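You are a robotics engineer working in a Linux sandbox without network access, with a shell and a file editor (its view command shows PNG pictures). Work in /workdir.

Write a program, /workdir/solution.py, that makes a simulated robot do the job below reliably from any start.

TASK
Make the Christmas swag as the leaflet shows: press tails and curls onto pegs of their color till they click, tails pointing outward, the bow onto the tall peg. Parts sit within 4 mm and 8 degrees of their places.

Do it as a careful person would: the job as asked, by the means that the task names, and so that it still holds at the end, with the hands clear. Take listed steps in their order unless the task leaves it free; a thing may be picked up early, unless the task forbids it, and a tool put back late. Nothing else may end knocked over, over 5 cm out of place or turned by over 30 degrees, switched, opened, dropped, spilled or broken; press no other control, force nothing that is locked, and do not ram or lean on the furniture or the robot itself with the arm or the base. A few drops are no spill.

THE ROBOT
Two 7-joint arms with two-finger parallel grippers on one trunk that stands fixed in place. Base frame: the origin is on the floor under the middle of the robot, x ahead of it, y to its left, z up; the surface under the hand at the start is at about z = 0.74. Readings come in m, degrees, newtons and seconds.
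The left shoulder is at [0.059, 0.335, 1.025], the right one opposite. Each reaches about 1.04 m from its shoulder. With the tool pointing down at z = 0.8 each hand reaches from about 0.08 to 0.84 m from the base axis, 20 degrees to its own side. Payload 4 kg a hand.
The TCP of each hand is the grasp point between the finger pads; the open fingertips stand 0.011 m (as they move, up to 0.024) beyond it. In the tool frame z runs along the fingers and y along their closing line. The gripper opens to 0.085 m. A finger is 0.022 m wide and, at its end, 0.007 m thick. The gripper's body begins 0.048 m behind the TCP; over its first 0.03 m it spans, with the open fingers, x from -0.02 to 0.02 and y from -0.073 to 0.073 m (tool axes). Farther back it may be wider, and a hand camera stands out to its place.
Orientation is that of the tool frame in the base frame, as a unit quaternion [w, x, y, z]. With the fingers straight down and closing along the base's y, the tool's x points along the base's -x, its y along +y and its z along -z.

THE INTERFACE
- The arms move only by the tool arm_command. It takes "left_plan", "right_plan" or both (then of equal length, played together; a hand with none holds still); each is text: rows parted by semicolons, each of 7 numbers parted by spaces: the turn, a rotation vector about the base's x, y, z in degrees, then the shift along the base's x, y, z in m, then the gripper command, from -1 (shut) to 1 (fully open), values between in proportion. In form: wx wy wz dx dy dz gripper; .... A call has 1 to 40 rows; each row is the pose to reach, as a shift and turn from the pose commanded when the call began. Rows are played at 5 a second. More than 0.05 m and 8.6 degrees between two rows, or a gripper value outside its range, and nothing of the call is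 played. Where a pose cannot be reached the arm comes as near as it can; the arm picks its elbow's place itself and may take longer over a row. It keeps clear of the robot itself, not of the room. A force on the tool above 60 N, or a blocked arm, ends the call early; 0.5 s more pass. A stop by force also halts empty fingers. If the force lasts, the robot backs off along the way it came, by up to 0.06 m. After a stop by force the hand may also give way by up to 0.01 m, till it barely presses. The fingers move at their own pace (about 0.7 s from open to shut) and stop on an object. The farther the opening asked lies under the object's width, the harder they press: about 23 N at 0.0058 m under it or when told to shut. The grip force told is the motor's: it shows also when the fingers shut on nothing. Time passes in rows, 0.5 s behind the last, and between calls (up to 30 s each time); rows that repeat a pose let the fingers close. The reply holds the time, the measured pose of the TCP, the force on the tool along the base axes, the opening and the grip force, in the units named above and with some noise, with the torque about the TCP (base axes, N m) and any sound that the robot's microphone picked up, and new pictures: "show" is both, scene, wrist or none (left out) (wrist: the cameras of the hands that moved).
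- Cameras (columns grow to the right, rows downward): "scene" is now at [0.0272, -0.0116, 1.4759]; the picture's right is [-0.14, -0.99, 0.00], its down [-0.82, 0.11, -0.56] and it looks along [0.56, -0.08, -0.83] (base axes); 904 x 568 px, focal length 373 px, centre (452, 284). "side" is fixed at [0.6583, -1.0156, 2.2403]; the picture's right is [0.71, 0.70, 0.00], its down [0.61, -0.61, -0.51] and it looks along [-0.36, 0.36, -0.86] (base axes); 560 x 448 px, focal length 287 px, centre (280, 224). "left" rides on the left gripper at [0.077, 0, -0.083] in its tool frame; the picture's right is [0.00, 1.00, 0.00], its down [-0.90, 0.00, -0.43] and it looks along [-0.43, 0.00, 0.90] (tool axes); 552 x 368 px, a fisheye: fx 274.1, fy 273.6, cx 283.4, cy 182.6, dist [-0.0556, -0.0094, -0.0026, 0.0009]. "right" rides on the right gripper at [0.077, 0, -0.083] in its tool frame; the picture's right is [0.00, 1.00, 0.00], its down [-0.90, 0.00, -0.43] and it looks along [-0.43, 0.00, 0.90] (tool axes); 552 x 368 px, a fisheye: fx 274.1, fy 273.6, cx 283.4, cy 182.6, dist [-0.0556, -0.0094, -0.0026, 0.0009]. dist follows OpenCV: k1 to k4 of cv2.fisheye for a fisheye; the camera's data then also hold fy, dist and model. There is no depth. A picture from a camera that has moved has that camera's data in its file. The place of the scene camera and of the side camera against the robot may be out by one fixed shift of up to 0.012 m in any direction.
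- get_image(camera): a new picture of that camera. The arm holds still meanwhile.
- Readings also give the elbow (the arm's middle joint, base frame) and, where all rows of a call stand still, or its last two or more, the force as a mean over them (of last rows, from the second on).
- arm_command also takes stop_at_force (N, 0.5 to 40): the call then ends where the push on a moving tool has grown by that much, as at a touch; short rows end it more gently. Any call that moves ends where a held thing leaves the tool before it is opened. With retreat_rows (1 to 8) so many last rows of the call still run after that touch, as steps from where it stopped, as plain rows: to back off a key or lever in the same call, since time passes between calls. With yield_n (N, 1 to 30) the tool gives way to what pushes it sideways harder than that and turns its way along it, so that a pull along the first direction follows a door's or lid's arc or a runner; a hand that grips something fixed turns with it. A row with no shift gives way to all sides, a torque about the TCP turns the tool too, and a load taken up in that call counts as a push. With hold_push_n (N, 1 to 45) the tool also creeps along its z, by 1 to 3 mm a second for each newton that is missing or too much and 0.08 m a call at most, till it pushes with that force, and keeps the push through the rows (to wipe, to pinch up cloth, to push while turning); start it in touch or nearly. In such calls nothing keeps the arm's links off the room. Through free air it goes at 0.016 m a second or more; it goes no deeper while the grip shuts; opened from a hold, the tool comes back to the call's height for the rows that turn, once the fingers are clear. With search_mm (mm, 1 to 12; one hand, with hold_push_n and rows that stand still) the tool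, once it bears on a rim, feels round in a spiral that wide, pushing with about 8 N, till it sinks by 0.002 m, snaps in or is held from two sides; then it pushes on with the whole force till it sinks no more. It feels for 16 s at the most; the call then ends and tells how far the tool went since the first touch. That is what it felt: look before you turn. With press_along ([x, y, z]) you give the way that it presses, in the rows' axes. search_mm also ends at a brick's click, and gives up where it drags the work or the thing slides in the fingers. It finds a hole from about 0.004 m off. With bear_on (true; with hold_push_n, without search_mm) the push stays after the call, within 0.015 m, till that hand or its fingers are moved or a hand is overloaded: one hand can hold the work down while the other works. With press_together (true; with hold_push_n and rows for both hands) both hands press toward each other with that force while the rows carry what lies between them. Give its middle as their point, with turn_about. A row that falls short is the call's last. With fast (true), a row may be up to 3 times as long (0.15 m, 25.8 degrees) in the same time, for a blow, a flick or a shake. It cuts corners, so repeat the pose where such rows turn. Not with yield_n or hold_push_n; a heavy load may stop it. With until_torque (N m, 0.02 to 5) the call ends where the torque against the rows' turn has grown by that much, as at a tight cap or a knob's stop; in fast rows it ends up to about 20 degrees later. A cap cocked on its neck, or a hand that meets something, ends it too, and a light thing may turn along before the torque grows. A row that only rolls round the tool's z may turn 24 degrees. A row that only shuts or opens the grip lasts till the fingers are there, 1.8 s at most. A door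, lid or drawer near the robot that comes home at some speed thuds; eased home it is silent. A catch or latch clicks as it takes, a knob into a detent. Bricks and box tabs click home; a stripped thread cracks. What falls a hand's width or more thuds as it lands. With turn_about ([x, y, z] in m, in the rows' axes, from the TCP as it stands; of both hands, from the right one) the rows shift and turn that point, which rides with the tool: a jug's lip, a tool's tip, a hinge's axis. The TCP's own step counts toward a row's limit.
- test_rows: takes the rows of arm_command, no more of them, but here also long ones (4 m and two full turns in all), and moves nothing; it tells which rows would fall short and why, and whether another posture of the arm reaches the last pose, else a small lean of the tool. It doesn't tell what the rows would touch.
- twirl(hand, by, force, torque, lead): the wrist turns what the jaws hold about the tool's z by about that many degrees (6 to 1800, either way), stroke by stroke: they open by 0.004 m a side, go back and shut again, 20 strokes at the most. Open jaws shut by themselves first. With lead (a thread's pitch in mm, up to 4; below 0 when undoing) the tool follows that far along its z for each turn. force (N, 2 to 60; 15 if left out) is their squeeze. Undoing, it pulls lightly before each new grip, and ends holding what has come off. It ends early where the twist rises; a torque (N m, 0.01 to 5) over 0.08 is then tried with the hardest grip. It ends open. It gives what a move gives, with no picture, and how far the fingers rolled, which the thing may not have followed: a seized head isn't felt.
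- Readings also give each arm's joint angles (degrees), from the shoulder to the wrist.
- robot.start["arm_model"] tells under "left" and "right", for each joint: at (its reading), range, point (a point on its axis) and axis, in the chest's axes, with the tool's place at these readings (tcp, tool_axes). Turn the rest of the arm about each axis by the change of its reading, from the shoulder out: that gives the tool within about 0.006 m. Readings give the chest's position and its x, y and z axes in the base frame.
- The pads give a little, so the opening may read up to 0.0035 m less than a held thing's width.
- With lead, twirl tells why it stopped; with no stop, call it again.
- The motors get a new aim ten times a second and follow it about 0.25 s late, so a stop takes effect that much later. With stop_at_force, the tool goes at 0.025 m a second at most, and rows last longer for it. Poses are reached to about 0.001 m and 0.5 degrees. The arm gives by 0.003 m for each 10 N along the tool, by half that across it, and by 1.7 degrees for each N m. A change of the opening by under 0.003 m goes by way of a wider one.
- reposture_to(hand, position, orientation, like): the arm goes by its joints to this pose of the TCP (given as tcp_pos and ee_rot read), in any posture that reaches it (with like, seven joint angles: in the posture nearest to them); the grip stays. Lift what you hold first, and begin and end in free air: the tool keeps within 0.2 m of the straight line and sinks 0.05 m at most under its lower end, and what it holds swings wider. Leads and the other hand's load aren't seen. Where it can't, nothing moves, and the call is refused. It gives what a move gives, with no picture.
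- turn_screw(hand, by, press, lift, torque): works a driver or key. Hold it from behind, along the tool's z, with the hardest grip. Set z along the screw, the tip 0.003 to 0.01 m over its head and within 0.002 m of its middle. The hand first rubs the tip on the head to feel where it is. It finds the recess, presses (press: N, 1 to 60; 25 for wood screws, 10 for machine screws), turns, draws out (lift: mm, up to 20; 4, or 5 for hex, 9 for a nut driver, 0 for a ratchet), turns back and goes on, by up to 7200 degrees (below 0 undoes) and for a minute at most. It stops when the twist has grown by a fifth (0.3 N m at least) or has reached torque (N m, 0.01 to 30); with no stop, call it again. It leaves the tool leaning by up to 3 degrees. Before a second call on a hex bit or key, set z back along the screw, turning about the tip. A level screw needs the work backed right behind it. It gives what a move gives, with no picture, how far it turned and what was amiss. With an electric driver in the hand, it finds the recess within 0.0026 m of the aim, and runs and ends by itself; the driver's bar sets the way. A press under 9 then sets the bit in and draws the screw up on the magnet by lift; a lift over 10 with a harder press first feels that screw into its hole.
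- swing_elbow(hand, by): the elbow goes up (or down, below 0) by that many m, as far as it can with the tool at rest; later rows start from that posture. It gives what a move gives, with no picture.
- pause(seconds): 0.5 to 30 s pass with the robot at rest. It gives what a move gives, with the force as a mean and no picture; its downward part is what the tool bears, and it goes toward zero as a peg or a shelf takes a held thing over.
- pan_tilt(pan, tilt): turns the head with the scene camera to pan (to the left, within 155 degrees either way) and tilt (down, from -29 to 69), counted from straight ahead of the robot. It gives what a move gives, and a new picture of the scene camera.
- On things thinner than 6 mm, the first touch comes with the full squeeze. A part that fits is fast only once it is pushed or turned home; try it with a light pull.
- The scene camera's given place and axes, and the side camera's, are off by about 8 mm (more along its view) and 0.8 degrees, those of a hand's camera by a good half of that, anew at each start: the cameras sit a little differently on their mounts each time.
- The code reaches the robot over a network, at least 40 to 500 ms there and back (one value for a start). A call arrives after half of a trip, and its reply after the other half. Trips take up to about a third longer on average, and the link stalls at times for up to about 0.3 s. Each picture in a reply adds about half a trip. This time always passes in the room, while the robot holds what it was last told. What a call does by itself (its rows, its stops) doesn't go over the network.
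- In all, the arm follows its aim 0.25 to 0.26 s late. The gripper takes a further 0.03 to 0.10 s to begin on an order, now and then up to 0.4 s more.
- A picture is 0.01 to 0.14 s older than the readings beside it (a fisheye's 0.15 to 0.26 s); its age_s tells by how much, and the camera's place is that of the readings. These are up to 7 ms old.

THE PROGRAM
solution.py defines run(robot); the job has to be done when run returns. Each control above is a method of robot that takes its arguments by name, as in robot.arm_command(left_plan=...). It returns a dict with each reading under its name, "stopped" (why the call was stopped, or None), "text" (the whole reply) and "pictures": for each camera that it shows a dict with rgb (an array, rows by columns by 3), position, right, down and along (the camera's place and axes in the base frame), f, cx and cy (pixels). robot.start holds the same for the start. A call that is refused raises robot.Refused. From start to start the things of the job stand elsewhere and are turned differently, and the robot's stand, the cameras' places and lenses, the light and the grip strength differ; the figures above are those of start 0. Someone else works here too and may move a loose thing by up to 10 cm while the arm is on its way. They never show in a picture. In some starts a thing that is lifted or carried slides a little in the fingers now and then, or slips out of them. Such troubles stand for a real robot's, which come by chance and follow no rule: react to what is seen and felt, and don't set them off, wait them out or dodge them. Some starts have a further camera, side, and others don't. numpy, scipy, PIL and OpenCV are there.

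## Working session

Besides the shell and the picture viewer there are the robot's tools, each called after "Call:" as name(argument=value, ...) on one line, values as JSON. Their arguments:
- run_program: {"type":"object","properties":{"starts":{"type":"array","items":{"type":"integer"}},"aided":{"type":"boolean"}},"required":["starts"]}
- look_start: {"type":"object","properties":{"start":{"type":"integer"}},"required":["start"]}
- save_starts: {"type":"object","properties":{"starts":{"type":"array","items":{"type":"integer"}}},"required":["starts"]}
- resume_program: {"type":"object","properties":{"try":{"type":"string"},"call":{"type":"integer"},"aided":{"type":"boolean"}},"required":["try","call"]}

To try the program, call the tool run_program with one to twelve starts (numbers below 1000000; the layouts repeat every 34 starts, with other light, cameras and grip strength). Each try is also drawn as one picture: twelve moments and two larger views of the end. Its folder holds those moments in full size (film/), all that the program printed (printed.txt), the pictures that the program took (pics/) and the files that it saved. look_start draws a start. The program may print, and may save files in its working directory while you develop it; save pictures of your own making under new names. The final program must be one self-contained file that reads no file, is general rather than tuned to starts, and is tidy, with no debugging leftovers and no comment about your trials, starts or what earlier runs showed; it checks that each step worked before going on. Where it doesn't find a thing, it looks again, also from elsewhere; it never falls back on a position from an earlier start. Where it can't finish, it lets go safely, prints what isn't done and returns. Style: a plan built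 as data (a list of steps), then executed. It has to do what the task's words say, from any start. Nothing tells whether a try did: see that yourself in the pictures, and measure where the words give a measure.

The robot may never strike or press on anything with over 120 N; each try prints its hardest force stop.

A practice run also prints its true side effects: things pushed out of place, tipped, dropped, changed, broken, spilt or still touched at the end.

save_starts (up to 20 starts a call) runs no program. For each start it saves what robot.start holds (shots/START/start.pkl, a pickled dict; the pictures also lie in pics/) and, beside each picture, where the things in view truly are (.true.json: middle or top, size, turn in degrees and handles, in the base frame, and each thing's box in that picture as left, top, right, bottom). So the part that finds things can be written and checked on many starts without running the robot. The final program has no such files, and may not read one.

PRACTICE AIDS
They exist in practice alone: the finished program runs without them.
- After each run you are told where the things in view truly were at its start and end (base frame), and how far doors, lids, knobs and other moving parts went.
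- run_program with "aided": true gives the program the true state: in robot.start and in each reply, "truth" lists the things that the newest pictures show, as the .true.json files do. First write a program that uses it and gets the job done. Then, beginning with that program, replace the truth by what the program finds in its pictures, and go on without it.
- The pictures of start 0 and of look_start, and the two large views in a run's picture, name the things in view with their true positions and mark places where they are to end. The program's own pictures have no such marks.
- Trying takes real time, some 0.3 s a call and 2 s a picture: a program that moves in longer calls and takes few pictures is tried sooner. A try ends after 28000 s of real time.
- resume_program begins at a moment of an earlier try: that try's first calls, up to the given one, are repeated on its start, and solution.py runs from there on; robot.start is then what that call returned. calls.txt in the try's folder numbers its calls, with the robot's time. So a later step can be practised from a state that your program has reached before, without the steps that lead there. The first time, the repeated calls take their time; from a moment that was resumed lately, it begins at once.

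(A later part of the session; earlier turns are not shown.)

```bash
cd /workdir; cat src/head.py src/p0_maps.py src/p1_shapes.py
```

```text
import itertools
from collections import Counter, namedtuple
from dataclasses import dataclass
from functools import lru_cache, partial

import cv2
import numpy as np
from scipy import fft, ndimage
from scipy.optimize import least_squares
from scipy.spatial.transform import Rotation

DOTTED_MAP = """
....................................................
.......................r....r.......................
......................ggrrrggg......................
.....................gggggggrgg.....................
....................gggrrggrrrgg....................
...................gggrrgggrrrggg...................
..................ggggrrggggrrrggg..................
.................grrgrrggggggrrgrrgg................
................rrrrggggggggggggrrrr................
...............rrrrggggggggggggggrrrr...............
.............grrrrrggggrrggrrggggrrrrrg.............
............ggrrrrggggrrrggrrrggggrrrrgg............
...........ggrrrrgggggrrrggrrrgggggrrrrgg...........
..........ggggggggrrggrrrggrrrggrrgggggggg..........
.........ggggggggrrrggrrrggrrrrgrrrrggggggg.........
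........ggggggggrrrrggrrrggrrrggrrrrrggggggg........
.......ggggggggrrrrrggrrrgggrrggrrrrrgggggggg.......
......gggggggggrrrrrggrrggggrgggrrrrrggggggggg......
.....gggrrrrgggrrrrrggggggggggggrrrrrgggrrrrggg.....
.....grrrrrrggggrrrggggggggggggggrrrggggrrrrrrg.....
....ggrrrrrrggggggggggggggggggggggggggggrrrrrrrg....
....grrrrrrrggggggggggggggggggggggggggggrrrrrrrg....
...ggrrrrrrggggggggrggggggggggggrggggggggrrrrrrgg...
...ggrrrrrgggrggggrrrrggg..ggggrrrggggrgggrrrrrgg...
...ggggggggrrrrgggrrrrggg..gggrrrrgggrrrrggggggggg..
..ggggggggrrrrrggrrrrrggg..gggrrrrrggrrrrrgggggggg..
..ggggggggrrrrrrgrrrrrrgg..ggrrrrrrgrrrrrrrggggggg..
..gggggg.grrrrrrgrrrrrrgg...ggrrrrrgrrrrrrr.gggggg..
.............rrgggrrrrgg....ggrrrrgggrr.............
..............rgggrrrrgg.....grrrrgggr..............
...............ggggrrgg......ggrrgggg...............
................gggggg........gggggg................
................gggggg........gggggg................
.................gggg..........gggg.................
..................ggg..........ggg..................
...................g............g...................
....................................................
....................................................
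"""

STRIPED_MAP = """
....................................................
.......................r....w.......................
......................wwwrrwwr......................
.....................wwrwwwwwrr.....................
....................wwrrwwwrrwrr....................
...................wrrrwwwwrrwrrrr..................
..................wrrrrwrrwrrwrrrr..................
................rrrrrwwrrrwrrwrrrrww................
...............rrrrrwwrrrrwrrwrrrrww................
..............rrrrrwwrrrrrwrrwrrrrwww...............
.............rrrrwwrrrrrrwwrrwrrrrwwwww.............
............rrrwwwrrrrrrwwrrrwrrrrwwwwww............
...........rrwwwrrrrrrrwwwrrrwrrrrwwwwwww...........
..........wwwwwrrrrrrrwwwwrrrwrrrrwwwwwwwr..........
.........wwwrrrrrrrrwwwwwwrrrwrrrrwwwwwwrrr.........
........wwrrrrrrrrwwwwwwwwrrrwrrrwwwwwwwrrrr........
.......rrrrrrrrrwwwwwwwwwrrrwwrrrwwwwwwwrrrrr.......
......rrrrrrrrrwwwwwwwwwwrrrwwrrrwwwwwwwrrrrrr......
.....rrrrrrrrwwwwwwwwwwwwrrrwwrrrwwwwwwrrrrrrrr.....
.....rrrrrwwwwwwwwwwwwwwwrrrwrrrrwwwwwwrrrrrrrw.....
....rrrrwwwwwwwwwwwwwwwrrwwwwrrrrwwwwwrrrrrrrwww....
....rrwwwwwwwwwwwwwwrrrrrwwwwrrrrwwwwwrrrrrrrwww....
...rrwwwwwwwwwrrrrrrrrrrrwwwwrrrwwwwwrrrrrrrwwwrr...
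...wwwwwwwwwrrrrrrrrrrrrr..wrrrrwwwwwrrrrrrwwwwrr...
...wwwwwwwwrrrrrrrrrrrrrr..rrrrrwwwwrrrrrrwwwwrrrr..
..wwwwwwwrrrrrrrrrrrrrrrr..rrrrrwwwwrrrrrwwwwrrrrr..
..wwwwwrrrrrrrrrrrrrrrrrw..rrrrwwwwwrrrrwwwwrrrrrr..
..wwwwrrrrrrwwrrrrrrrrrrw...rrrwwwwwrrrwwww.rrrrrr..
.............wwwwwwwwwww....rrrwwwwwrrr.............
..............wwwwwwwwww.....rrwwwwrrr..............
...............rrrrrwrw......rrwwwwrr...............
................rrrrrr........rwwwwr................
................rrrrrr........wwwwwr................
.................rrrr..........wwww.................
..................rrr..........www..................
...................r............w...................
....................................................
....................................................
"""

BOW_MAP = """
....................ttt......rrr....................
.................ttttttt....rrrrrrr.................
...............ttttttttt....rrrrrrrll...............
.............ttttttttttt....rrrrrrlllll.............
............tdtttttttttt....rrrrrrllllll............
..........tttttttttttttt....rrrrrlllllllll..........
.........ttttttttttttttt....rrrrrllllllllll.........
........tttttttttttttttt....rrrrllllllllllrr........
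.......tttttttttttttttttWWWWrrrrlllllllllrrrr.......
......ttttttttttttttLLWWWWWWWWWWlllllllllrrrrr......
.....ttttttttttttttLLWWWWWWWWWWLLlllllllrrrrrrr.....
......tttttttttttttLWWWWWWWWWWLLLllllllrrrrrrr......
.......ttttttttttttWWWWWWWWWWLLLLrllllrrrrrrr.......
........tttttttttttWWWWWWWWWLLLWWrrllrrrrrrr........
..........ttttttttttWWWWWWWLLLWRllllrrrrrr..........
...........tttttttttWWWWWLLLWRRRlllrrrrrr...........
..www.......tdttttttWWWWLLLWRRRllllrrrrr.......rrw..
.wwwwwrr.....ttttttttWWWLLWRRWLlllrrrrr.....rrrrrrw.
.wwwwwwwrr.....ttttttWWLLWRRLLLllrrrr.....rrrrrrrrr.
.wwwwwwwwrDDWWD.ttttttWLWRRLLLrlrrrr.WDWDWrrrwwrrrr.
.wwwwwwwwwDDDDDDDtttttLLRRLLWWrrrrrDDDDWDDDwwwwwrrr.
wrwwwwwwwDDDDDDDDDDttttWRRLWWrrrrDDDDDDWDDDwwwwwwrrw
wrrwwwwwwDDDDDDDDDDDDWWWRRRRRWWWDDDDDDDDDDDwwwwwwwww
wrrrwwwwwDDDDDDDDDDDDWWRRRRRWWWWDDDDDDDDDDDwwrrrwwww
wrrrrrrrWDDDDDDDDDDDDRRRRRRWWWWWDDDDDDDDDDDDrrrrrrww
wrrrrrrrDDDDDDDDDDDDDRRRRWWWWWWWDDDDDDDDDDDDrrrrrrrw
wwrrrrrrDDDDDDDDDDDDDRRRWWWWWWWWDDDDDDDDDDDDrrrrrrrw
wwwrrrrrDDDDDDDDDDDDDRRWWWWWWWWWDDDDDDDDDDDDrrrrrrrw
wwwwrrrwwDDDDDDDDDDDDRWWWWWWWWRDDDDDDDDDDDDwwwwwrrrw
wrwwwwwwwDDDDDDDDDDDDWWWWWWWWRRDDDDDDDDDDDDwwwwwwrrw
wrrwwwwwwDDDDDDDDDDrgggWWLWRWttttDDDDDDDDDDwwwwwwwrw
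.rrrwwwwrrDDDDDDDrrrrgWWLLRRLLtttttDDDDDDDDwwwwwwww.
.rrrrrrrrrWDWDW.grrrrrLLLRRWLLtttttt.DDWDDrwwwwwwww.
.wrrrrrrrr.....ggrrrrLLLRRWLLWWtttttt.....rrwwwwwww.
.wrrrrrr.....ggggrrgrLWRRRLLLWWtttttttt.....rrwwwww.
..wrr.......gggggggggRRRWLLLWWWWtttttttt.......www..
...........gggggggggRRRWLLLWWWWWttttttttt...........
..........grrggggrrRRWLLLLWWWWWWttttttdttt..........
........grrrrrgggrrRWLLLWWWWWWWWWttttttttttt........
.......ggrrrrrggrrrWLLLWWWWWWWWWWtttttttttttt.......
......gggrrrrrgggrrLLLWWWWWWWWWWLttttttttttttt......
.....ggggrrrrggggggLLWWWWWWWWWWLLtttttttttttttt.....
......ggggrrggggggggWWWWWWWWWWLLtttttttttttttt......
.......gggggggggggggrrrrWWWWttttttttttttttttt.......
........gggggggggggrrrrr....tttttttttttttttt........
.........gggrrrggggrrrrg....tttttdttttttttt.........
..........grrrrrgggrrrrg....tttttdtttttttt..........
............grrrgggrrrrg....tttttttttttt............
.............grrggggrrgg....ttttttttttt.............
...............ggggggggg....ttttttttt...............
.................ggggggg....ttttttt.................
....................ggg......ttt....................
"""

LEAFLET_MAP = """
__________________________________________
_aaffaaafafa_afaaaaafaaaaaaaaafaaaafaaaa__
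__a________a______________________________
_f_____aaaafa______a_fa______a_aa______fa_
_f_____aafaaa_____akaaa_____afafa_____akf_
_a_____aa__a_____aaa_a_____aaa_aa____aafa_
__________________________________________
__________________________________________
____________ff___________a_______a________
_afaaa_______a___af____f_a_a_____aafafa___
_aaaffafaaa_aaaa__a__af_aaaf_fa_a_affffa__
_affafffffa_aaaaaaa___aa_aaaaa__aa_aaaaaa_
__aaffaaa__aaaaaafkaa__aafafa____aafafa___
_aaa________fkaaaaa____fa________aa_______
____________aa____________________________
a_________________________________________
afa___aaafaaa____aaaa__________aaaa_aaaaa_
afa____afmfka_____fkf__________aaaaaaaaaa_
afa____fakafa____aafa_____________________
a_________________________________________
aaaaa__________a_______a_________a________
affmkkkkk_____affaaaa__kfkff_____kff_a____
afaffmfkkfa__afkkffffafkkmmkffa_afkkfka___
aaaaffaaffa__ffkmfkkkaffkkkffaaakkkkkkkka_
aaakkmmmmkf_aafkmkkfk__fffafa___akkmkkaa__
afakmkkkkffafffffffkf__aa_______akfkafa___
aaaffaaaaaaaafaaaaffk____________fa_______
aaaaffaafffaaaaaafkfk_____________________
afaafffafffa_aaaaafff_____________________
affaaaaaaaaaaaaaaaaaaaaaaaaaaaaaaaaaaaaaaa
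"""

# Heights over the table, in m.
TABLE_Z = 0.74
TABLE_SIZE = np.array([0.70, 1.39])
WALL_GAP = 0.02
DISC_Z = 0.008
PIN_LENGTH = 0.011
LEAFLET_LEAN = 29.0
SEAT_Z = {"green": DISC_Z, "white": DISC_Z, "tan": DISC_Z, "red": DISC_Z, "tall": 0.036}

# The pegs in the frame's own axes (x runs to the tip), each with the heading that the leaflet
# gives the part on it.
Peg = namedtuple("Peg", "colour x y heading")
PEGS = [Peg(colour, x / 1000, y / 1000, heading) for colour, places in {
    "green": [(-170, 123.3, 80), (-170, -123.3, -80), (105, 58.6, 80), (105, -58.6, -80)],
    "white": [(-220, 0, 180), (-47, 94.4, 80), (-47, -94.4, -80), (220, 0, 0)],
    "tan": [(-55, 0, 0), (20, 0, 0), (95, 0, 0), (162, 0, 0)],
    "red": [(-85, 76, 0), (-85, -76, 0), (-15, 61, 0), (-15, -61, 0), (55, 56, 0), (55, -56, 0)],
    "tall": [(-160, 0, 0)],
}.items() for x, y, heading in places]
PART_FOR = {"green": "dotted tail", "white": "striped tail", "tan": "jute curl", "red": "red curl", "tall": "bow"}

# Colours, as shares of the table's white.
PALETTE = {
    "r": (0.64, 0.16, 0.16), "d": (0.43, 0.09, 0.10), "w": (0.86, 0.81, 0.83),
    "g": (0.43, 0.49, 0.27), "l": (0.54, 0.66, 0.34), "t": (0.70, 0.58, 0.49),
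    "_": (1.0, 1.0, 1.0), "a": (0.80, 0.80, 0.80), "k": (0.42, 0.40, 0.40),
    "f": (0.78, 0.58, 0.55), "m": (0.40, 0.24, 0.22),
}
PLASTIC = (0.13, 0.23, 0.16)
PEG_COLOURS = {"green": (0.45, 0.75, 0.22), "white": (1.0, 1.0, 1.0), "tan": (0.85, 0.65, 0.35),
               "red": (0.95, 0.18, 0.15), "tall": PLASTIC}


# ---------------------------------------------------------------- poses (4 x 4 matrices)

def shift(x=0.0, y=0.0, z=0.0):
    pose = np.eye(4)
    pose[:3, 3] = x, y, z
    return pose


def turn(x=0.0, y=0.0, z=0.0):
    """The turn by a rotation vector given in degrees."""
    pose = np.eye(4)
    pose[:3, :3] = cv2.Rodrigues(np.radians([x, y, z]))[0]
    return pose


def carry(pose, points):
    return np.asarray(points) @ pose[:3, :3].T + pose[:3, 3]


def carry_each(poses, points):
    return points @ np.transpose(poses[:, :3, :3], (0, 2, 1)) + poses[:, None, :3, 3]


def unit(vectors):
    return vectors / (np.linalg.norm(vectors, axis=-1, keepdims=True) + 1e-12)


def angle_between(one, other):
    return np.degrees(np.arccos(np.clip((unit(one) * unit(other)).sum(-1), -1, 1)))


def heading(pose):
    return np.degrees(np.arctan2(pose[1, 0], pose[0, 0]))


def tilt(pose):
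    return np.degrees(np.arccos(np.clip(pose[2, 2], -1, 1)))


def apart(one, other):
    return np.linalg.norm(one[:2, 3] - other[:2, 3])


def wrapped(angle, period=360):
    return (angle + period / 2) % period - period / 2


# ---------------------------------------------------------------- what the things look like

def span(low, high, step):
    return np.linspace(low, high, max(2, int(np.ceil(abs(high - low) / step)) + 1))


def grid(*axes):
    return np.stack(np.meshgrid(*axes, indexing="ij"), -1).reshape(-1, len(axes))


def lathe(profile, step):
    """Points on the surface of revolution through the (radius, height) pairs of profile."""
    rings = []
    for start, end in zip(profile, profile[1:]):
        for radius, z in np.linspace(start, end, len(span(0, np.hypot(*np.subtract(end, start)), step))):
            angle = span(0, 2 * np.pi, step / max(radius, step))[:-1]
            rings.append(np.c_[radius * np.cos(angle), radius * np.sin(angle), np.full(len(angle), z)])
    return np.concatenate(rings)


def painted(points, colour):
    return np.c_[points, np.broadcast_to(colour, points.shape)]


def letters(text):
    return np.array([list(row) for row in text.split()])


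def nearest_of(mask):
    return tuple(ndimage.distance_transform_edt(~mask, return_distances=False, return_indices=True))


def sheet(cells, pitch, step):
    """Turn a letter map into flat points about its middle, with their colours."""
    filled = cells != "."
    colours = np.array([[PALETTE[c.lower()] for c in row] for row in cells[nearest_of(filled)]])
    middle = (np.array(cells.shape) - 1) / 2
    places = grid(*(span(-0.5, size - 0.5, step / pitch) for size in cells.shape))
    places = places[ndimage.map_coordinates(filled * 1.0, places.T, order=1, mode="grid-constant") > 0.45]
    colour = [ndimage.map_coordinates(colours[..., c], places.T, order=1, mode="nearest") for c in range(3)]
    return (places - middle) * pitch, np.transpose(colour)


def tail_look(text, step):
    flat, colour = sheet(letters(text), 0.0025, step)
    flat[:, 0] += 0.0475
    arch = np.interp(np.hypot(*flat.T), [0.012, 0.035, 0.05, 0.065, 0.08, 0.1],
                     [0.028, 0.031, 0.029, 0.023, 0.014, 0.003])
    return np.concatenate([
        np.c_[flat, arch, colour],
        painted(lathe([(0, 0), (0.008, 0), (0.008, 0.02)], step), PLASTIC),
        painted(lathe([(0.0085, 0.02), (0.0085, 0.032), (0.007, 0.032)], step), (0.18, 0.36, 0.2)),
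        painted(lathe([(0.0068, 0.033), (0.0068, 0.034), (0, 0.034)], step), (0.77, 0.22, 0.24))])


def curl_look(mesh, high_rim, low_rim, step):
    """A round foot and four rolls that lean outward, two of them a little higher."""
    pieces = [painted(lathe([(0, 0), (0.013, 0), (0.013, 0.003), (0.006, 0.003), (0.006, 0.014)], step), PLASTIC)]
    radius = 0.016
    for x, y, top, rim in ((0.012, 0.0125, 0.0775, high_rim), (-0.012, -0.0125, 0.0775, high_rim),
                           (-0.0137, 0.0135, 0.069, low_rim), (0.0137, -0.0135, 0.069, low_rim)):
        wall = lathe([(0.003, 0.012), (radius, 0.55 * top), (radius - 0.0005, top - 0.004)], step)
        edge = lathe([(radius, top - 0.004), (radius, top), (radius - 0.005, top)], step)
        slope = np.array([x, y]) / (top - 0.008)
        for points, colour in ((wall, mesh), (edge, rim)):
            sideways = np.outer(points[:, 2] - 0.008, slope)
            pieces.append(painted(points + np.c_[sideways, -points[:, :2] @ slope], colour))
    return np.concatenate(pieces)


def bow_look(step):
    """Capitals in the bow's map are the upper loops; the lower ones run on beneath them."""
    cells = letters(BOW_MAP)
    upper = np.char.isupper(cells)
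    flat, colour = sheet(np.where(upper, cells[nearest_of(np.char.islower(cells))], cells), 0.003, step)
    lower = np.c_[flat, np.interp(np.hypot(*flat.T), [0, 0.055, 0.07, 0.08], [0.03, 0.042, 0.039, 0.03]), colour]
    flat, colour = sheet(np.where(upper, cells, "."), 0.003, step)
    z = np.interp(np.hypot(*flat.T), [0.015, 0.04, 0.055], [0.06, 0.073, 0.066])
    knot = (abs(flat[:, 0]) < 0.011) & (abs(flat[:, 1]) < 0.015)
    z[knot] = 0.076 + 0.013 * np.sqrt(1 - (flat[knot, 0] / 0.0115) ** 2)
    return np.concatenate([lower, np.c_[flat, z, colour]])


def leaflet_look(step):
    """The printed face; the origin is the middle of its lower edge."""
    flat, colour = sheet(letters(LEAFLET_MAP), 0.01, step)
    face = np.c_[np.zeros(len(flat)), -flat[:, 1], 0.15 - flat[:, 0]]
    return np.c_[carry(turn(y=LEAFLET_LEAN), face), colour]


def frame_outline(step):
    flat = grid(span(-0.236, 0.243, step), span(-0.152, 0.152, step))
    return flat[abs(flat[:, 1]) < np.interp(flat[:, 0], [-0.236, 0.243], [0.152, 0.034])]


def peg_look(colour, step):
    seat = SEAT_Z[colour]
    post = [(0.006, DISC_Z), (0.006, seat - 0.003), (0.009, seat - 0.003), (0.009, seat), (0.003, seat)]
    return np.concatenate([
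        painted(lathe([(0.013, DISC_Z - 0.003), (0.013, DISC_Z), (0.0109, DISC_Z)], step), PLASTIC),
        painted(lathe([(0.0102, DISC_Z), (0.003, DISC_Z)] + (post if seat > DISC_Z else []), step),
                PEG_COLOURS[colour]),
        painted(lathe([(0.0023, seat), (0.0023, seat + PIN_LENGTH), (0, seat + PIN_LENGTH)], step), PALETTE["w"])])


def seat_of(peg):
    """The pose, in the frame's axes, of a part that sits on this peg."""
    return shift(peg.x, peg.y, SEAT_Z[peg.colour]) @ turn(z=peg.heading)


def frame_look(filled, step):
    flat = frame_outline(step)
    pieces = [painted(np.c_[flat, np.full(len(flat), 0.002)], PALETTE["f"])]
    pieces += [peg_look(peg.colour, step) + (peg.x, peg.y, 0, 0, 0, 0) for peg in PEGS]
    for peg in filled:
        look = look_of(PART_FOR[peg.colour], step)
        pieces.append(np.c_[carry(seat_of(peg), look[:, :3]), look[:, 3:]])
    return np.concatenate(pieces)


@lru_cache(None)
def look_of(name, step):
    """A thing's surface as rows of x, y, z, red, green, blue, about step apart.

    The frame goes by the tuple of its pegs that already bear a part.
    """
    if isinstance(name, tuple):
        return frame_look(name, step)
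    if name in PEG_COLOURS:
        return peg_look(name, step)
    return {"dotted tail": partial(tail_look, DOTTED_MAP),
            "striped tail": partial(tail_look, STRIPED_MAP),
            "jute curl": partial(curl_look, (0.39, 0.27, 0.22), (0.55, 0.46, 0.38), (0.53, 0.44, 0.37)),
            "red curl": partial(curl_look, (0.33, 0.19, 0.17), (0.47, 0.18, 0.15), (0.40, 0.37, 0.28)),
            "bow": bow_look, "leaflet": leaflet_look}[name](step)


# ---------------------------------------------------------------- the room that things take up

def drums(*sizes):
    """Points on upright drums, each given as (x, y, radius, bottom, top)."""
    return np.concatenate([lathe([(0, low), (radius, low), (radius, top), (0, top)], 0.0014) + (x, y, 0)
                           for x, y, radius, low, top in sizes])


def leaflet_bulk():
    flat = grid(span(-0.004, 0.19, 0.0014), span(-0.212, 0.212, 0.0014))
    return np.c_[flat, np.clip((flat[:, 0] + 0.004) / np.tan(np.radians(LEAFLET_LEAN)), 0, 0.265)]


def frame_bulk():
    flat = frame_outline(0.0014)
    return np.concatenate([np.c_[flat, np.full(len(flat), DISC_Z)], drums((-0.24, 0, 0.02, 0, DISC_Z))])


LEAFLET_BULK, FRAME_BULK = leaflet_bulk(), frame_bulk()
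PIN_BULK = drums((0, 0, 0.006, 0, PIN_LENGTH))
TAIL_BULK = drums((0, 0, 0.009, 0, 0.034),
                  *[(x, side * y, radius, low, top) for side in (1, -1) for x, y, radius, low, top in
                    ((0.022, 0.009, 0.01, 0.015, 0.032), (0.04, 0.02, 0.018, 0.015, 0.032),
                     (0.058, 0.04, 0.019, 0.004, 0.026), (0.074, 0.018, 0.017, 0.002, 0.023))])
CURL_BULK = drums((0, 0, 0.013, 0, 0.02), (0, 0, 0.026, 0.02, 0.078))
BOW_BULK = drums((0, 0, 0.016, 0, 0.093), (0, 0, 0.077, 0.008, 0.048), (0, 0, 0.055, 0.048, 0.074))
```

```bash
cd /workdir; cat src/p3_arms.py src/dev.py
```

```text
# ---------------------------------------------------------------- the arms

DOWN = turn(y=180)
UPPER_ARM, FOREARM, WRIST, LINK_RADIUS = 0.421, 0.314, 0.31, 0.06
WIDEST = 0.085
EASY_JOINTS = [0, 10, 0, 95, 0, 75, 95]


class Setback(Exception):
    """Something did not go as planned; the text says what."""


def poses_of(stances):
    """A stance is x, y, z, yaw, lean and roll. At zero angles the fingers point down."""
    stances = np.atleast_2d(stances)
    poses = np.tile(np.eye(4), (len(stances), 1, 1))
    poses[:, :3, :3] = Rotation.from_euler("ZYX", stances[:, 3:], degrees=True).as_matrix()
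    poses[:, :3, 3] = stances[:, :3]
    return poses @ DOWN


def stances_of(poses):
    poses = np.reshape(poses, (-1, 4, 4))
    return np.c_[poses[:, :3, 3], Rotation.from_matrix((poses @ DOWN)[:, :3, :3]).as_euler("ZYX", degrees=True)]


def line_through(stances, stride=0.04, swing=7.0):
    """Evenly spaced stances from the first one, which is left out, through all the others."""
    pieces = []
    for start, end in zip(stances, stances[1:]):
        count = max(np.linalg.norm((end - start)[:3]) / stride, np.linalg.norm((end - start)[3:]) / swing, 1)
        pieces.append(np.linspace(start, end, int(np.ceil(count)) + 1)[1:])
    return np.concatenate(pieces)


class Arm:
    """One arm: where it is, what it can reach and how it is moved."""

    def __init__(self, robot, name):
        self.robot, self.name = robot, name
        self.side = 1 if name == "left" else -1
        self.shoulder = np.add(robot.start["chest position"], robot.start["arm_model"][name]["point"][1])
        self.read(robot.start)
        self.camera = np.linalg.inv(self.tool) @ View(robot.start["pictures"][name]).given
        self.mount = np.eye(4)
        self.asked, self.heard, self.hold = self.opening, "", None

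    def read(self, reply, yaw=None):
        """Take in a reply. The hand's yaw is counted nearest to yaw, else as the last joint suggests."""
        w, x, y, z = reply[self.name + "_ee_rot"]
        self.tool = shift(*reply[self.name + "_tcp_pos"])
        self.tool[:3, :3] = Rotation.from_quat([x, y, z, w]).as_matrix()
        self.opening, self.joints = reply[self.name + "_grip_width"], reply[self.name + "_joint angles"]
        self.elbow = np.array(reply[self.name + "_elbow"])
        self.aim, self.stance = self.tool, stances_of(self.tool)[0]
        if yaw is None:
            yaw = self.stance[3] + self.side * (180 - self.joints[6] - self.twists(self.stance)[0])
        self.stance[3] = yaw + wrapped(self.stance[3] - yaw)

    # What the arm can do.

    def wrists(self, stances):
        poses = poses_of(stances)
        return poses[:, :3, 3] - WRIST * poses[:, :3, 2] - self.shoulder

    def twists(self, stances):
        """How far the hand is turned against the arm; 180 degrees is the middle of its range."""
        wrists = self.wrists(stances)
        return self.side * (np.atleast_2d(stances)[:, 3] - np.degrees(np.arctan2(wrists[:, 1], wrists[:, 0])))

    def in_range(self, stances):
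        """The same stances with their yaw counted within the wrist's range."""
        stances = np.array(stances, float, ndmin=2)
        stances[:, 3] += self.side * 360 * np.ceil((5 - self.twists(stances)) / 360)
        return stances

    def elbows(self, stances, swivel):
        """The elbow from the shoulder, when it is swung outward from its highest place by swivel degrees."""
        wrists = self.wrists(stances)
        reach = np.linalg.norm(wrists, axis=1, keepdims=True)
        along = wrists / reach
        outward = unit(self.side * np.cross([0, 0, 1], along))
        near = (UPPER_ARM ** 2 - FOREARM ** 2 + reach ** 2) / (2 * reach)
        swivel = np.radians(swivel).reshape(-1, 1)
        across = self.side * np.cross(along, outward) * np.cos(swivel) + outward * np.sin(swivel)
        return along * near + across * np.sqrt(np.maximum(UPPER_ARM ** 2 - near ** 2, 0))

    def widest_elbows(self, stances):
        """The arm swings its elbow outward as the hand twists toward the low end of its range."""
        return self.shoulder + self.elbows(stances, np.interp(self.twists(stances), [20, 240], [50, 5]))

    def strain(self, stances, wall):
        """A cost for each stance, infinite where the arm cannot take it or its elbow might meet the wall."""
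        wrists, twists, lean = self.wrists(stances), self.twists(stances), np.atleast_2d(stances)[:, 4]
        reach = np.linalg.norm(wrists, axis=1)
        bend = angle_between(wrists - self.elbows(stances, 0), poses_of(stances)[:, :3, 2])
        cost = (np.interp(twists, [0, 40, 100, 260, 320, 365], [6, 1, 0, 0, 0.5, 5])
                + np.interp(reach, [0.25, 0.29, 0.7, 0.727], [1.5, 0, 0, 1])
                + np.interp(lean, [-60, -20, 0, 20, 60], [8, 1.2, 0, 0.6, 4]))
        possible = ((reach > 0.252) & (reach < 0.727) & (bend < 110) & (abs(twists - 183) < 186) & (abs(lean) < 66)
                    & (self.widest_elbows(stances)[:, 1] < wall - LINK_RADIUS - 0.015))
        return np.where(possible, cost, np.inf)

    # Moving it.

    def play(self, stances, **options):
        """Play stances as the rows of one call. True if they ran to their end, False at a touch."""
        poses = poses_of(stances)
        turns = Rotation.from_matrix(poses[:, :3, :3] @ self.aim[:3, :3].T).as_rotvec(degrees=True)
        rows = np.c_[turns, poses[:, :3, 3] - self.aim[:3, 3], np.full(len(poses), 2 * self.asked / WIDEST - 1)]
        plan = "; ".join(" ".join(f"{value:.5f}" for value in row) for row in rows)
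        self.reply = self.robot.arm_command(**{self.name + "_plan": plan}, **options)
        self.read(self.reply, (stances[0][3] + stances[-1][3]) / 2)
        self.heard += str(self.reply.get("heard", ""))
        stopped = self.reply["stopped"]
        if self.hold and ("left the tool" in str(stopped) or self.opening < 0.5 * self.hold.width):
            lost, self.hold = self.hold, None
            raise Setback(f"the {lost.name} slipped out of the fingers")
        if stopped and "as much as was asked" not in stopped:
            raise Setback(stopped)
        if not stopped and "out of reach" in self.reply["text"]:
            self.aim = poses[-1]
            raise Setback(f"the {self.name} arm fell short")
        return not stopped

    def follow(self, stances):
        for first in range(0, len(stances), 20):
            self.play(stances[first:first + 20])

    def straight(self, pose, stride=0.02, touch=None):
        """Go straight to a pose near by; with touch, only until the push has grown by that many N."""
        goal = stances_of(pose)[0]
        goal[3] = self.stance[3] + wrapped(goal[3] - self.stance[3])
        stances = line_through([self.stance, goal], stride)
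        if touch is None:
            return self.follow(stances)
        return all(self.play(stances[first:first + 36], stop_at_force=touch) for first in range(0, len(stances), 36))

    def fingers(self, opening):
        self.asked = min(opening, WIDEST)
        self.play([self.stance] * 4)

    def picture(self):
        self.play([self.stance] * 2, show="wrist")
        view = View(self.reply["pictures"][self.name])
        view.tool = view.given @ np.linalg.inv(self.camera)
        view.hidden = [box_points(box, 0.01) for box in hand_boxes(self.opening)]
        return view

    def raise_elbow(self):
        """Bring the elbow back up if it has drifted farther out than the plans allow for."""
        if self.side * (self.elbow - self.widest_elbows(self.stance)[0])[1] > 0.01:
            self.read(self.robot.swing_elbow(hand=self.name, by=0.1), self.stance[3])

    def unwind(self):
        """Go to an easy posture, high over the front of the table."""
        self.straight(shift(z=max(0.0, 1.06 - self.stance[2])) @ self.tool, 0.04)
        pose = poses_of([0.4, self.side * 0.38, 1.06, self.side * 90, 0, 0])[0]
        x, y, z, w = Rotation.from_matrix(pose[:3, :3]).as_quat().tolist()
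        self.read(self.robot.reposture_to(hand=self.name, position=pose[:3, 3].tolist(),
                                          orientation=[w, x, y, z], like=EASY_JOINTS))


# ================================================================ development add-on
import pickle, time, traceback, inspect
LOG, TAGS, OUT = [], [], open("dev.txt", "w")
LAST = {"clock": 0, "n": 0}


def say(*words):
    OUT.write("%6.1f #%d " % (LAST["clock"], LAST["n"]) + " ".join(str(w) for w in words) + "\n")
    OUT.flush()


class Spy:
    def __init__(self, robot):
        self._r, self.start, self.Refused = robot, robot.start, robot.Refused
        LOG.append({"n": 0, "tags": (), **{k: v for k, v in robot.start.items() if k != "pictures"}})

    def __getattr__(self, name):
        def call(**kw):
            try:
                reply = getattr(self._r, name)(**kw)
            except self._r.Refused as e:
                say("REFUSED", name, str(e)[:300], str(kw)[:600])
                raise
            LAST["n"] += 1
            LAST["clock"] = reply.get("clock", LAST["clock"])
            entry = {k: v for k, v in reply.items() if k != "pictures"}
            entry.update(n=LAST["n"], call=name, kw=kw, tags=tuple(TAGS),
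                         cams={c: {k: v for k, v in p.items() if k != "rgb"} for c, p in (reply.get("pictures") or {}).items()})
            LOG.append(entry)
            if reply.get("stopped") and "as much as" not in reply["stopped"] or "out of reach" in reply["text"] or reply.get("heard") not in (None, "snap"):
                say("!!", name, reply.get("stopped"), reply.get("heard"), [l for l in reply["text"].split("\n") if "reach" in l])
            return reply
        return call


def pose_text(T):
    return "(%.4f %.4f %.4f y%.1f t%.0f)" % (*T[:3, 3], heading(T), tilt(T))


def traced(cls, name, after=None):
    plain = getattr(cls, name)

    def wrapper(self, *a, **k):
        TAGS.append(name)
        try:
            result = plain(self, *a, **k)
        finally:
            TAGS.pop()
        if after:
            after(self, result, *a)
        return result
    setattr(cls, name, wrapper)


def after_picture(job, view, arm):
    s = job.scene
    LOG[-1]["state"] = dict(arm=arm.name, mount=arm.mount.copy(), tool=view.tool, table=s.table.copy(), frame=s.frame.copy(),
                            leaflet=s.leaflet.copy(), filled=[tuple(p) for p in s.filled], opening=arm.opening,
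                            loose=[(p.name, p.pose.copy(), p.slant, p.score) for p in s.loose],
                            hold=arm.hold and (arm.hold.name, arm.hold.pose.copy(), arm.hold.width))


def after_choose(job, result, parts, peg):
    t, direct = result
    a, b = t.arm.in_range(stances_of(np.array([t.part.pose @ approach(t.grip), t.goal @ t.grip.pose])))
    say("  choose", len(parts), t.arm.name, pose_text(t.part.pose), "sc%.2f" % t.part.score, "cost%.1f" % t.cost,
        "twist", t.arm.twists(np.array([a, b])).round(), "lean", a[4].round(), b[4].round(), "skew", t.grip.skew,
        "" if direct else "STAGE " + pose_text(t.goal))


for _n, _a in dict(picture=after_picture, choose=after_choose,
                   calibrate=lambda j, r, arm: say("calibrated", arm.name, (arm.mount[:3, 3] * 1000).round(1), Rotation.from_matrix(arm.mount[:3, :3]).as_rotvec(degrees=True).round(2), pose_text(j.scene.frame)),
                   measure_table=lambda j, r: say("table", j.scene.table.ravel(), "leaflet", pose_text(j.scene.leaflet)),
                   find_scene=lambda j, r: say("scene", j.scene.table.ravel(), pose_text(j.scene.frame)),
                   take_stock=lambda j, r: say("stock", len(j.scene.loose), "short", dict(j.scene.shortage())),
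                   check_frame=lambda j, r, v, peg: say("  pegs", len(r), "own" if peg in r else "", pose_text(j.scene.frame)),
                   pick_up=lambda j, r, t: say("  held w%.4f" % t.arm.opening, pose_text(np.linalg.inv(t.grip.pose @ t.arm.hold.pose))),
                   press_on=lambda j, r, arm, peg, seat: say("  SNAP", len(j.scene.filled), "touches", sum("press_on" in e["tags"] and e["kw"].get("stop_at_force") == 5 for e in LOG[LAST.get("mark", 0):])),
                   examine=None, set_down=lambda j, r, *a: say("  set down"), sight_peg=None, look_at=None, use=None, rise=None,
                   regroup=None, let_go=None, check_hold=None, travel=None, mount=None).items():
    if hasattr(Job, _n):
        traced(Job, _n, _a)

_carry_out = Job.carry_out


def carry_out(self, step):
    say("STEP", step.what)
    LAST["mark"] = len(LOG)
    if len(self.scene.filled if self.scene else ()) >= LIMIT and "press" in step.what:
        return "skipped"
    return _carry_out(self, step)


Job.carry_out = carry_out
_setback = Setback.__init__
Setback.__init__ = lambda self, text: (say("SETBACK", text), _setback(self, text))[1]
_run, _print = run, print
print = lambda *a: say("PRINT", *a)


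def run(robot):
    began = time.time()
    try:
        _run(Spy(robot))
    except Exception:
        say("CRASH", traceback.format_exc())
        _print("CRASH", traceback.format_exc()[-400:])
    finally:
        pickle.dump(LOG, open("log.pkl", "wb"))
        text = open("dev.txt").read()
        _print("snaps", text.count("SNAP"), "setbacks", text.count("SETBACK"), "clock", LAST["clock"], "real", round(time.time() - began), "cpu", round(time.process_time()))
```

```bash
cd /workdir; cat src/p2_vision.py
```

```text
# ---------------------------------------------------------------- pictures

def hand_boxes(opening):
    """The hand as boxes in tool axes: (x from, x to, y from, y to, z from, z to)."""
    pad, tip = opening / 2, 0.024 - 0.013 * (opening / 0.085) ** 2
    finger = [(0.011, pad, pad + 0.007, tip - 0.018, tip),
              (0.011, pad, pad + 0.011, tip - 0.031, tip - 0.018),
              (0.014, pad, pad + 0.016, tip - 0.040, tip - 0.031),
              (0.014, pad, pad + 0.024, tip - 0.050, tip - 0.040),
              (0.019, 0.6 * pad + 0.0035, pad + 0.032, -0.05, tip - 0.050),
              (0.020, 0, max(pad + 0.032, 0.06), -0.09, -0.05)]
    boxes = [(-x, x, side * y0, side * y1, z0, z1) for x, y0, y1, z0, z1 in finger for side in (1, -1)]
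    return boxes + [(-0.034, 0.034, -0.04, 0.04, -0.095, -0.075)]


WRIST_BOXES = [(0.055, 0.1, -0.016, 0.016, -0.125, -0.078), (-0.06, 0.06, -0.03, 0.03, -0.145, -0.105),
               (0.03, 0.072, -0.047, 0.047, -0.185, -0.14), (-0.042, 0.042, -0.042, 0.042, -0.36, -0.09)]


def box_points(box, step):
    axes = [span(box[k], box[k + 1], step) for k in (0, 2, 4)]
    return np.concatenate([grid(*(a[[0, -1]] if k == face else a for k, a in enumerate(axes)))
                           for face in range(3)])


def features(rgb):
    """Brightness and two colour contrasts, all zero on the bare table."""
    level = np.maximum(rgb.mean(-1), 0) + 0.12
    return np.stack([0.35 * np.log(level / 1.12), 0.7 * (rgb[..., 0] - rgb[..., 1]) / level,
                     0.7 * (rgb[..., 1] - rgb[..., 2]) / level], -1)


class View:
    """One picture with its camera. A hand's view also has the tool's pose and, in tool axes, what hides the table."""

    def __init__(self, picture):
        self.given = np.eye(4)
        self.given[:3] = np.transpose([picture[key] for key in ("right", "down", "along", "position")])
        self.pose = self.given
        self.focal = np.array([picture["f"], picture.get("fy", picture["f"])])
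        self.centre = np.array([picture["cx"], picture["cy"]])
        self.lens = picture["dist"] if picture.get("model") == "fisheye" else None
        self.tool, self.hidden = None, []
        self.raw = np.float32(picture["rgb"])
        self.blurred = {}

    @property
    def eye(self):
        return self.pose[:3, 3]

    def mounted(self, mount, table):
        """Apply the correction of the camera's mount, mask the hand and balance on the table's white."""
        self.pose = self.given @ mount
        clear = np.ones(self.raw.shape[:2], np.uint8)
        if self.tool is not None:
            rows, columns = np.indices(clear.shape)
            clear[np.hypot(columns - self.centre[0], rows - self.centre[1]) > 0.95 * self.focal[0]] = 0
            for points in self.hidden:
                outline = self.project(carry(self.tool, points))
                cv2.fillConvexPoly(clear, cv2.convexHull(np.int32(np.round(outline))), 0)
        self.clear = np.float32(cv2.erode(clear, np.ones((5, 5), np.uint8)))
        top = grid(span(*table[:, 0], 0.006), span(*table[:, 1], 0.006), [TABLE_Z])
        pixels = self.project(top)
        colours = self.lookup(self.raw, pixels[self.seen(pixels)])
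        if len(colours) < 100:
            colours = self.raw.reshape(-1, 3)
        paleness = colours.min(1)
        self.rgb = self.raw / np.float32(np.median(colours[paleness >= np.percentile(paleness, 70)], 0) + 1)
        self.blurred = {}
        return self

    def bent(self, angle):
        k, square = self.lens, angle * angle
        return 1 + square * (k[0] + square * (k[1] + square * (k[2] + square * k[3])))

    def project(self, points, pose=None):
        pose = self.pose if pose is None else pose
        local = (points - pose[:3, 3]) @ pose[:3, :3]
        if self.lens is None:
            scale = 1 / np.maximum(local[..., 2], 1e-3)
        else:
            radius = np.hypot(local[..., 0], local[..., 1]) + 1e-9
            angle = np.minimum(np.arctan2(radius, local[..., 2]), 1.4)
            scale = angle * self.bent(angle) / radius
        return local[..., :2] * scale[..., None] * self.focal + self.centre

    def rays(self, pixels):
        flat = (pixels - self.centre) / self.focal
        reach = np.hypot(flat[..., 0], flat[..., 1]) + 1e-9
        angle = np.arctan(reach)
        if self.lens is not None:
            for _ in range(8):
                angle = reach / self.bent(np.minimum(angle, 1.4))
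        local = np.concatenate([flat * (np.sin(angle) / reach)[..., None], np.cos(angle)[..., None]], -1)
        return local @ self.pose[:3, :3].T

    @staticmethod
    def lookup(image, pixels):
        flat = np.float32(pixels).reshape(-1, 2)
        padded = np.resize(flat, (len(flat) // 512 + 1, 512, 2))
        values = cv2.remap(image, padded, None, cv2.INTER_LINEAR)
        return values.reshape(-1, *image.shape[2:])[:len(flat)].reshape(*pixels.shape[:-1], *image.shape[2:])

    def seen(self, pixels):
        return self.lookup(self.clear, pixels) > 0.99

    def slant(self, points):
        """How far from straight down the camera looks at these points, in degrees."""
        away = points - self.eye
        return np.degrees(np.arctan2(np.hypot(away[..., 0], away[..., 1]), -away[..., 2]))

    def feature_image(self, blur):
        """The picture's features after a blur (in pixels) that takes nothing from the hand."""
        blur = max(0.5, round(blur * 2) / 2)
        if blur not in self.blurred:
            share = cv2.GaussianBlur(self.clear, (0, 0), blur)[..., None] + 1e-3
            self.blurred[blur] = features(cv2.GaussianBlur(self.rgb * self.clear[..., None], (0, 0), blur) / share)
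        return self.blurred[blur]


# ---------------------------------------------------------------- matching looks to pictures

class Template:
    """How a thing at a pose should appear in one view, kept as points that ride with the thing."""

    def __init__(self, name, pose, view, blur, margin=None):
        grain = 0.0007 if blur < 0.001 else 0.0013 if blur < 0.003 else 0.0025
        look = look_of(name, grain)
        points = carry(pose, look[:, :3])
        depth = np.linalg.norm(points - view.eye, axis=1)
        pixels_per_m = view.focal[0] / np.median(depth)
        cell = max(1.0, 1.4 * grain * pixels_per_m)
        self.view, self.blur = view, blur * pixels_per_m
        margin = (0.002 + 2 * blur if margin is None else margin) * pixels_per_m / cell
        pixels = view.project(points).clip(-100, np.add(view.raw.shape[1::-1], 100))
        corner = pixels.min(0) - (margin + 3) * cell
        cells = np.int32(np.round((pixels - corner) / cell))
        order = np.argsort(-depth)
        front = np.full(tuple(cells.max(0) + int(margin) + 4), -1)
        front[tuple(cells[order].T)] = order
        gap, nearest = ndimage.distance_transform_edt(front < 0, return_indices=True)
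        front = front[tuple(nearest)]
        colour = np.where(ndimage.binary_closing(gap == 0)[..., None], look[front, 3:], 1.0)
        colour = cv2.GaussianBlur(np.float32(colour), (0, 0), np.hypot(self.blur, 0.7) / cell)
        kept = np.argwhere(gap <= margin)
        kept = kept[::1 + len(kept) // 3000]
        rays = view.rays(kept * cell + corner)
        self.points = carry(np.linalg.inv(pose), view.eye + rays * depth[front[tuple(kept.T)], None])
        self.expected = features(colour[tuple(kept.T)])

    def below(self, height):
        """Keep only what lies lower than height on the thing."""
        kept = self.points[:, 2] < height
        self.points, self.expected = self.points[kept], self.expected[kept]
        return self

    def observed(self, points):
        pixels = self.view.project(points)
        return self.view.lookup(self.view.feature_image(self.blur), pixels), self.view.seen(pixels)

    def scores(self, poses):
        """How well picture and template agree at each pose (1 at best), and the share that is in sight."""
        found, seen = self.observed(carry_each(poses, self.points))
        weight = seen[..., None] / (seen.sum(1)[:, None, None] + 1e-6)
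        found_mean, own_mean = (weight * found).sum(1), (weight * self.expected).sum(1)
        found, own = found - found_mean[:, None], self.expected - own_mean[:, None]
        spread = (weight * (found ** 2 + own ** 2)).sum((1, 2)) + 0.5 * ((found_mean - own_mean) ** 2).sum(1)
        return 2 * (weight * found * own).sum((1, 2)) / (spread + 1e-6), seen.mean(1)

    def misfit(self, pose, used):
        found = self.observed(carry(pose, self.points[used]))[0]
        found, own = found - found.mean(0), self.expected[used] - self.expected[used].mean(0)
        return found / (found.std() + 1e-6) - own / (own.std() + 1e-6)


def on_table(pose):
    """The ways in which a thing can move on the table: x and y in mm, the turn in degrees."""
    place = shift(*pose[:3, 3])
    return lambda v: shift(v[0] / 1000, v[1] / 1000) @ place @ turn(z=v[2]) @ np.linalg.inv(place) @ pose


def align(templates, moved, freedoms, rounds=8):
    """The values for which the pose moved(values) makes the templates fit their pictures best."""
    values = np.zeros(freedoms)
    for _ in range(rounds):
        pose = moved(values)
        used = [(t, t.observed(carry(pose, t.points))[1]) for t in templates]
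        used = [(t, seen) for t, seen in used if seen.sum() > 30]
        if not used:
            break

        def misfit(change):
            trial = moved(values + change)
            return np.concatenate([t.misfit(trial, seen) for t, seen in used])

        error = misfit(0)
        weight = np.repeat(1 / np.sqrt(1 + (error ** 2).sum(1) / 2), 3)
        slopes = np.transpose([(misfit(0.5 * e) - misfit(-0.5 * e)).ravel() * weight for e in np.eye(freedoms)])
        step = -np.linalg.solve(slopes.T @ slopes + 0.05 * np.eye(freedoms), slopes.T @ (error.ravel() * weight))
        values = values + np.clip(1.3 * step, -5, 5)
        if abs(step).max() < 0.05:
            break
    return values


def settle(name, pose, views, blurs, margin=None):
    """Refine a thing's place on the table, coarse to fine. Returns pose, score and the share in sight."""
    for blur in blurs:
        templates = [Template(name, pose, view, blur, margin) for view in views]
        moved = on_table(pose)
        pose = moved(align(templates, moved, 3))
    scores, shares = np.transpose([np.ravel(t.scores(pose[None])) for t in templates])
    return pose, scores @ shares / (shares.sum() + 1e-6), shares.max()


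def locate_peg(view, colour, expected):
    """Where this view shows the foot of a peg that is expected at about that pose, or None."""
    pose = expected
    for blur in (0.002, 0.0007):
        template = Template(colour, pose, view, blur, margin=0.002 + blur if colour == "tall" else 0.0)
        pose = shift(*align([template], lambda v: shift(*v / 1000) @ pose, 2) / 1000) @ pose
    return pose[:3, 3] if template.scores(pose[None])[0][0] > 0.5 and apart(pose, expected) < 0.012 else None


class Finder:
    """Searches a top view made from a picture for one look, at all places and headings."""

    def __init__(self, name, rest, cell=0.004, size=128, headings=range(0, 360, 10)):
        self.name, self.rest, self.cell, self.size, self.headings = name, rest, cell, size, list(headings)
        look = look_of(name, 0.0007)
        points = carry(rest, look[:, :3])
        order = np.argsort(points[:, 2])
        fine = 3
        spectra = []
        for angle in self.headings:
            cells = np.int32(np.round(carry(turn(z=angle), points[order])[:, :2] / cell * fine + 1))
            colour = np.ones((size * fine, size * fine, 3), np.float32)
            colour[tuple((cells + size // 2 * fine).T)] = look[order, 3:]
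            colour = cv2.resize(colour, (size, size), interpolation=cv2.INTER_AREA)
            window = ndimage.binary_dilation(colour.min(2) < 0.95, iterations=2)[..., None]
            own = features(cv2.GaussianBlur(colour, (0, 0), 0.8)) * window
            spectra.append(fft.rfft2(np.fft.ifftshift(np.float32(np.dstack([own, window])), (0, 1)), axes=(0, 1)))
        self.spectra, self.energy = np.conj(spectra), (own ** 2).sum()
        self.height = TABLE_Z + np.median(points[:, 2])

    def candidates(self, view, middle, table, least):
        """Poses at which the match peaks above least, best first."""
        offsets = (np.arange(self.size) - self.size // 2) * self.cell
        places = grid(middle[0] + offsets, middle[1] + offsets, [self.height]).reshape(self.size, self.size, 3)
        pixels = view.project(places)
        beyond = view.eye + (places - view.eye) * (TABLE_Z - view.eye[2]) / (self.height - view.eye[2])
        seen = view.seen(pixels)
        inside = seen & ((beyond[..., :2] > table[0]) & (beyond[..., :2] < table[1])).all(-1)
        found = view.lookup(view.feature_image(0.9 * self.cell * view.focal[0] / (view.eye[2] - self.height)), pixels)
        light = ndimage.grey_closing(np.where(inside, found[..., 0], -0.3), size=int(0.1 / self.cell))
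        found[..., 0] -= np.maximum(ndimage.uniform_filter(light, 9), -0.25)
        found *= np.where(inside | seen & (np.hypot(found[..., 1], found[..., 2]) > 0.12), 1, 0)[..., None]
        spectrum = fft.rfft2(np.float32(np.dstack([found, (found ** 2).sum(-1)])), axes=(0, 1)) * self.spectra
        score = 2 * fft.irfft2(spectrum[..., :3].sum(-1)) / (fft.irfft2(spectrum[..., 3]) + self.energy)
        best = score.max(0)
        peaks = np.argwhere((best == ndimage.maximum_filter(best, 9)) & (best > least))
        return [shift(*places[i, j, :2], TABLE_Z) @ turn(z=self.headings[score[:, i, j].argmax()]) @ self.rest
                for i, j in sorted(peaks, key=lambda peak: -best[tuple(peak)])]


def find_table(views, fronts, rights):
    """The table's corners, from the steps in brightness at its front and right edges."""
    def best_edge(places, along, axes):
        points = grid(places, along, [TABLE_Z])[:, axes].reshape(len(places), len(along), 3)
        inward = np.array([0.006, 0, 0])[axes]
        steps = 0
        for view in views:
            light = np.log(view.raw.mean(-1) + 10)
            inner, outer = view.project(points + inward), view.project(points - inward)
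            step = np.clip(view.lookup(light, inner) - view.lookup(light, outer), 0, 0.7)
            steps = steps + (step * (view.seen(inner) & view.seen(outer))).sum(1)
        return places[ndimage.gaussian_filter1d(steps, 3).argmax()]

    front = best_edge(span(*fronts, 0.002), span(rights[0], rights[1] + 1, 0.004), [0, 1, 2])
    right = best_edge(span(*rights, 0.002), span(front, front + TABLE_SIZE[0], 0.004), [1, 0, 2])
    return np.array([front, right]) + [[0, 0], TABLE_SIZE]


def find_leaflet(view, table):
    """The leaflet stands at the back of the table and faces the robot. Returns its pose and score."""
    x, y = table[1, 0] - 0.23, table[:, 1].mean()
    template = Template("leaflet", shift(x, y, TABLE_Z), view, 0.012, margin=0.0)
    poses = np.array([shift(x + dx, y + dy, TABLE_Z) @ turn(z=angle) for dx, dy, angle in
                      grid(span(-0.075, 0.075, 0.015), span(-0.21, 0.21, 0.015), span(-12, 12, 6))])
    best = np.concatenate([template.scores(some)[0] for some in np.array_split(poses, 10)]).argmax()
    return settle("leaflet", poses[best], [view], (0.008, 0.004), margin=0.0)[:2]


def find_frame(view, filled, table):
    """The pose and score of the frame, with the parts that it bears."""
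    finder = Finder(filled, np.eye(4), cell=0.008, size=144, headings=range(0, 360, 6))
    poses = finder.candidates(view, table.mean(0), table, 0.1)[:2]
    fits = [settle(filled, pose @ turn(z=flip), [view], (0.008, 0.004))[:2] for pose in poses for flip in (0, 180)]
    return max(fits, key=lambda fit: fit[1], default=(None, 0))


def fit_mount(sights, frame):
    """The camera's mount and the frame's pose that best explain sights: (view, point of the frame, pixel)."""
    moved = on_table(frame)

    def misfit(values):
        mount, pose = shift(*values[:3] / 1000) @ turn(*values[3:6]), moved(values[6:])
        return np.concatenate([view.project(carry(pose, point), view.given @ mount) - pixel
                               for view, point, pixel in sights])

    fit = least_squares(misfit, np.zeros(9), loss="soft_l1", f_scale=0.5)
    return shift(*fit.x[:3] / 1000) @ turn(*fit.x[3:6]), moved(fit.x[6:]), np.sqrt(np.mean(fit.fun ** 2))
```

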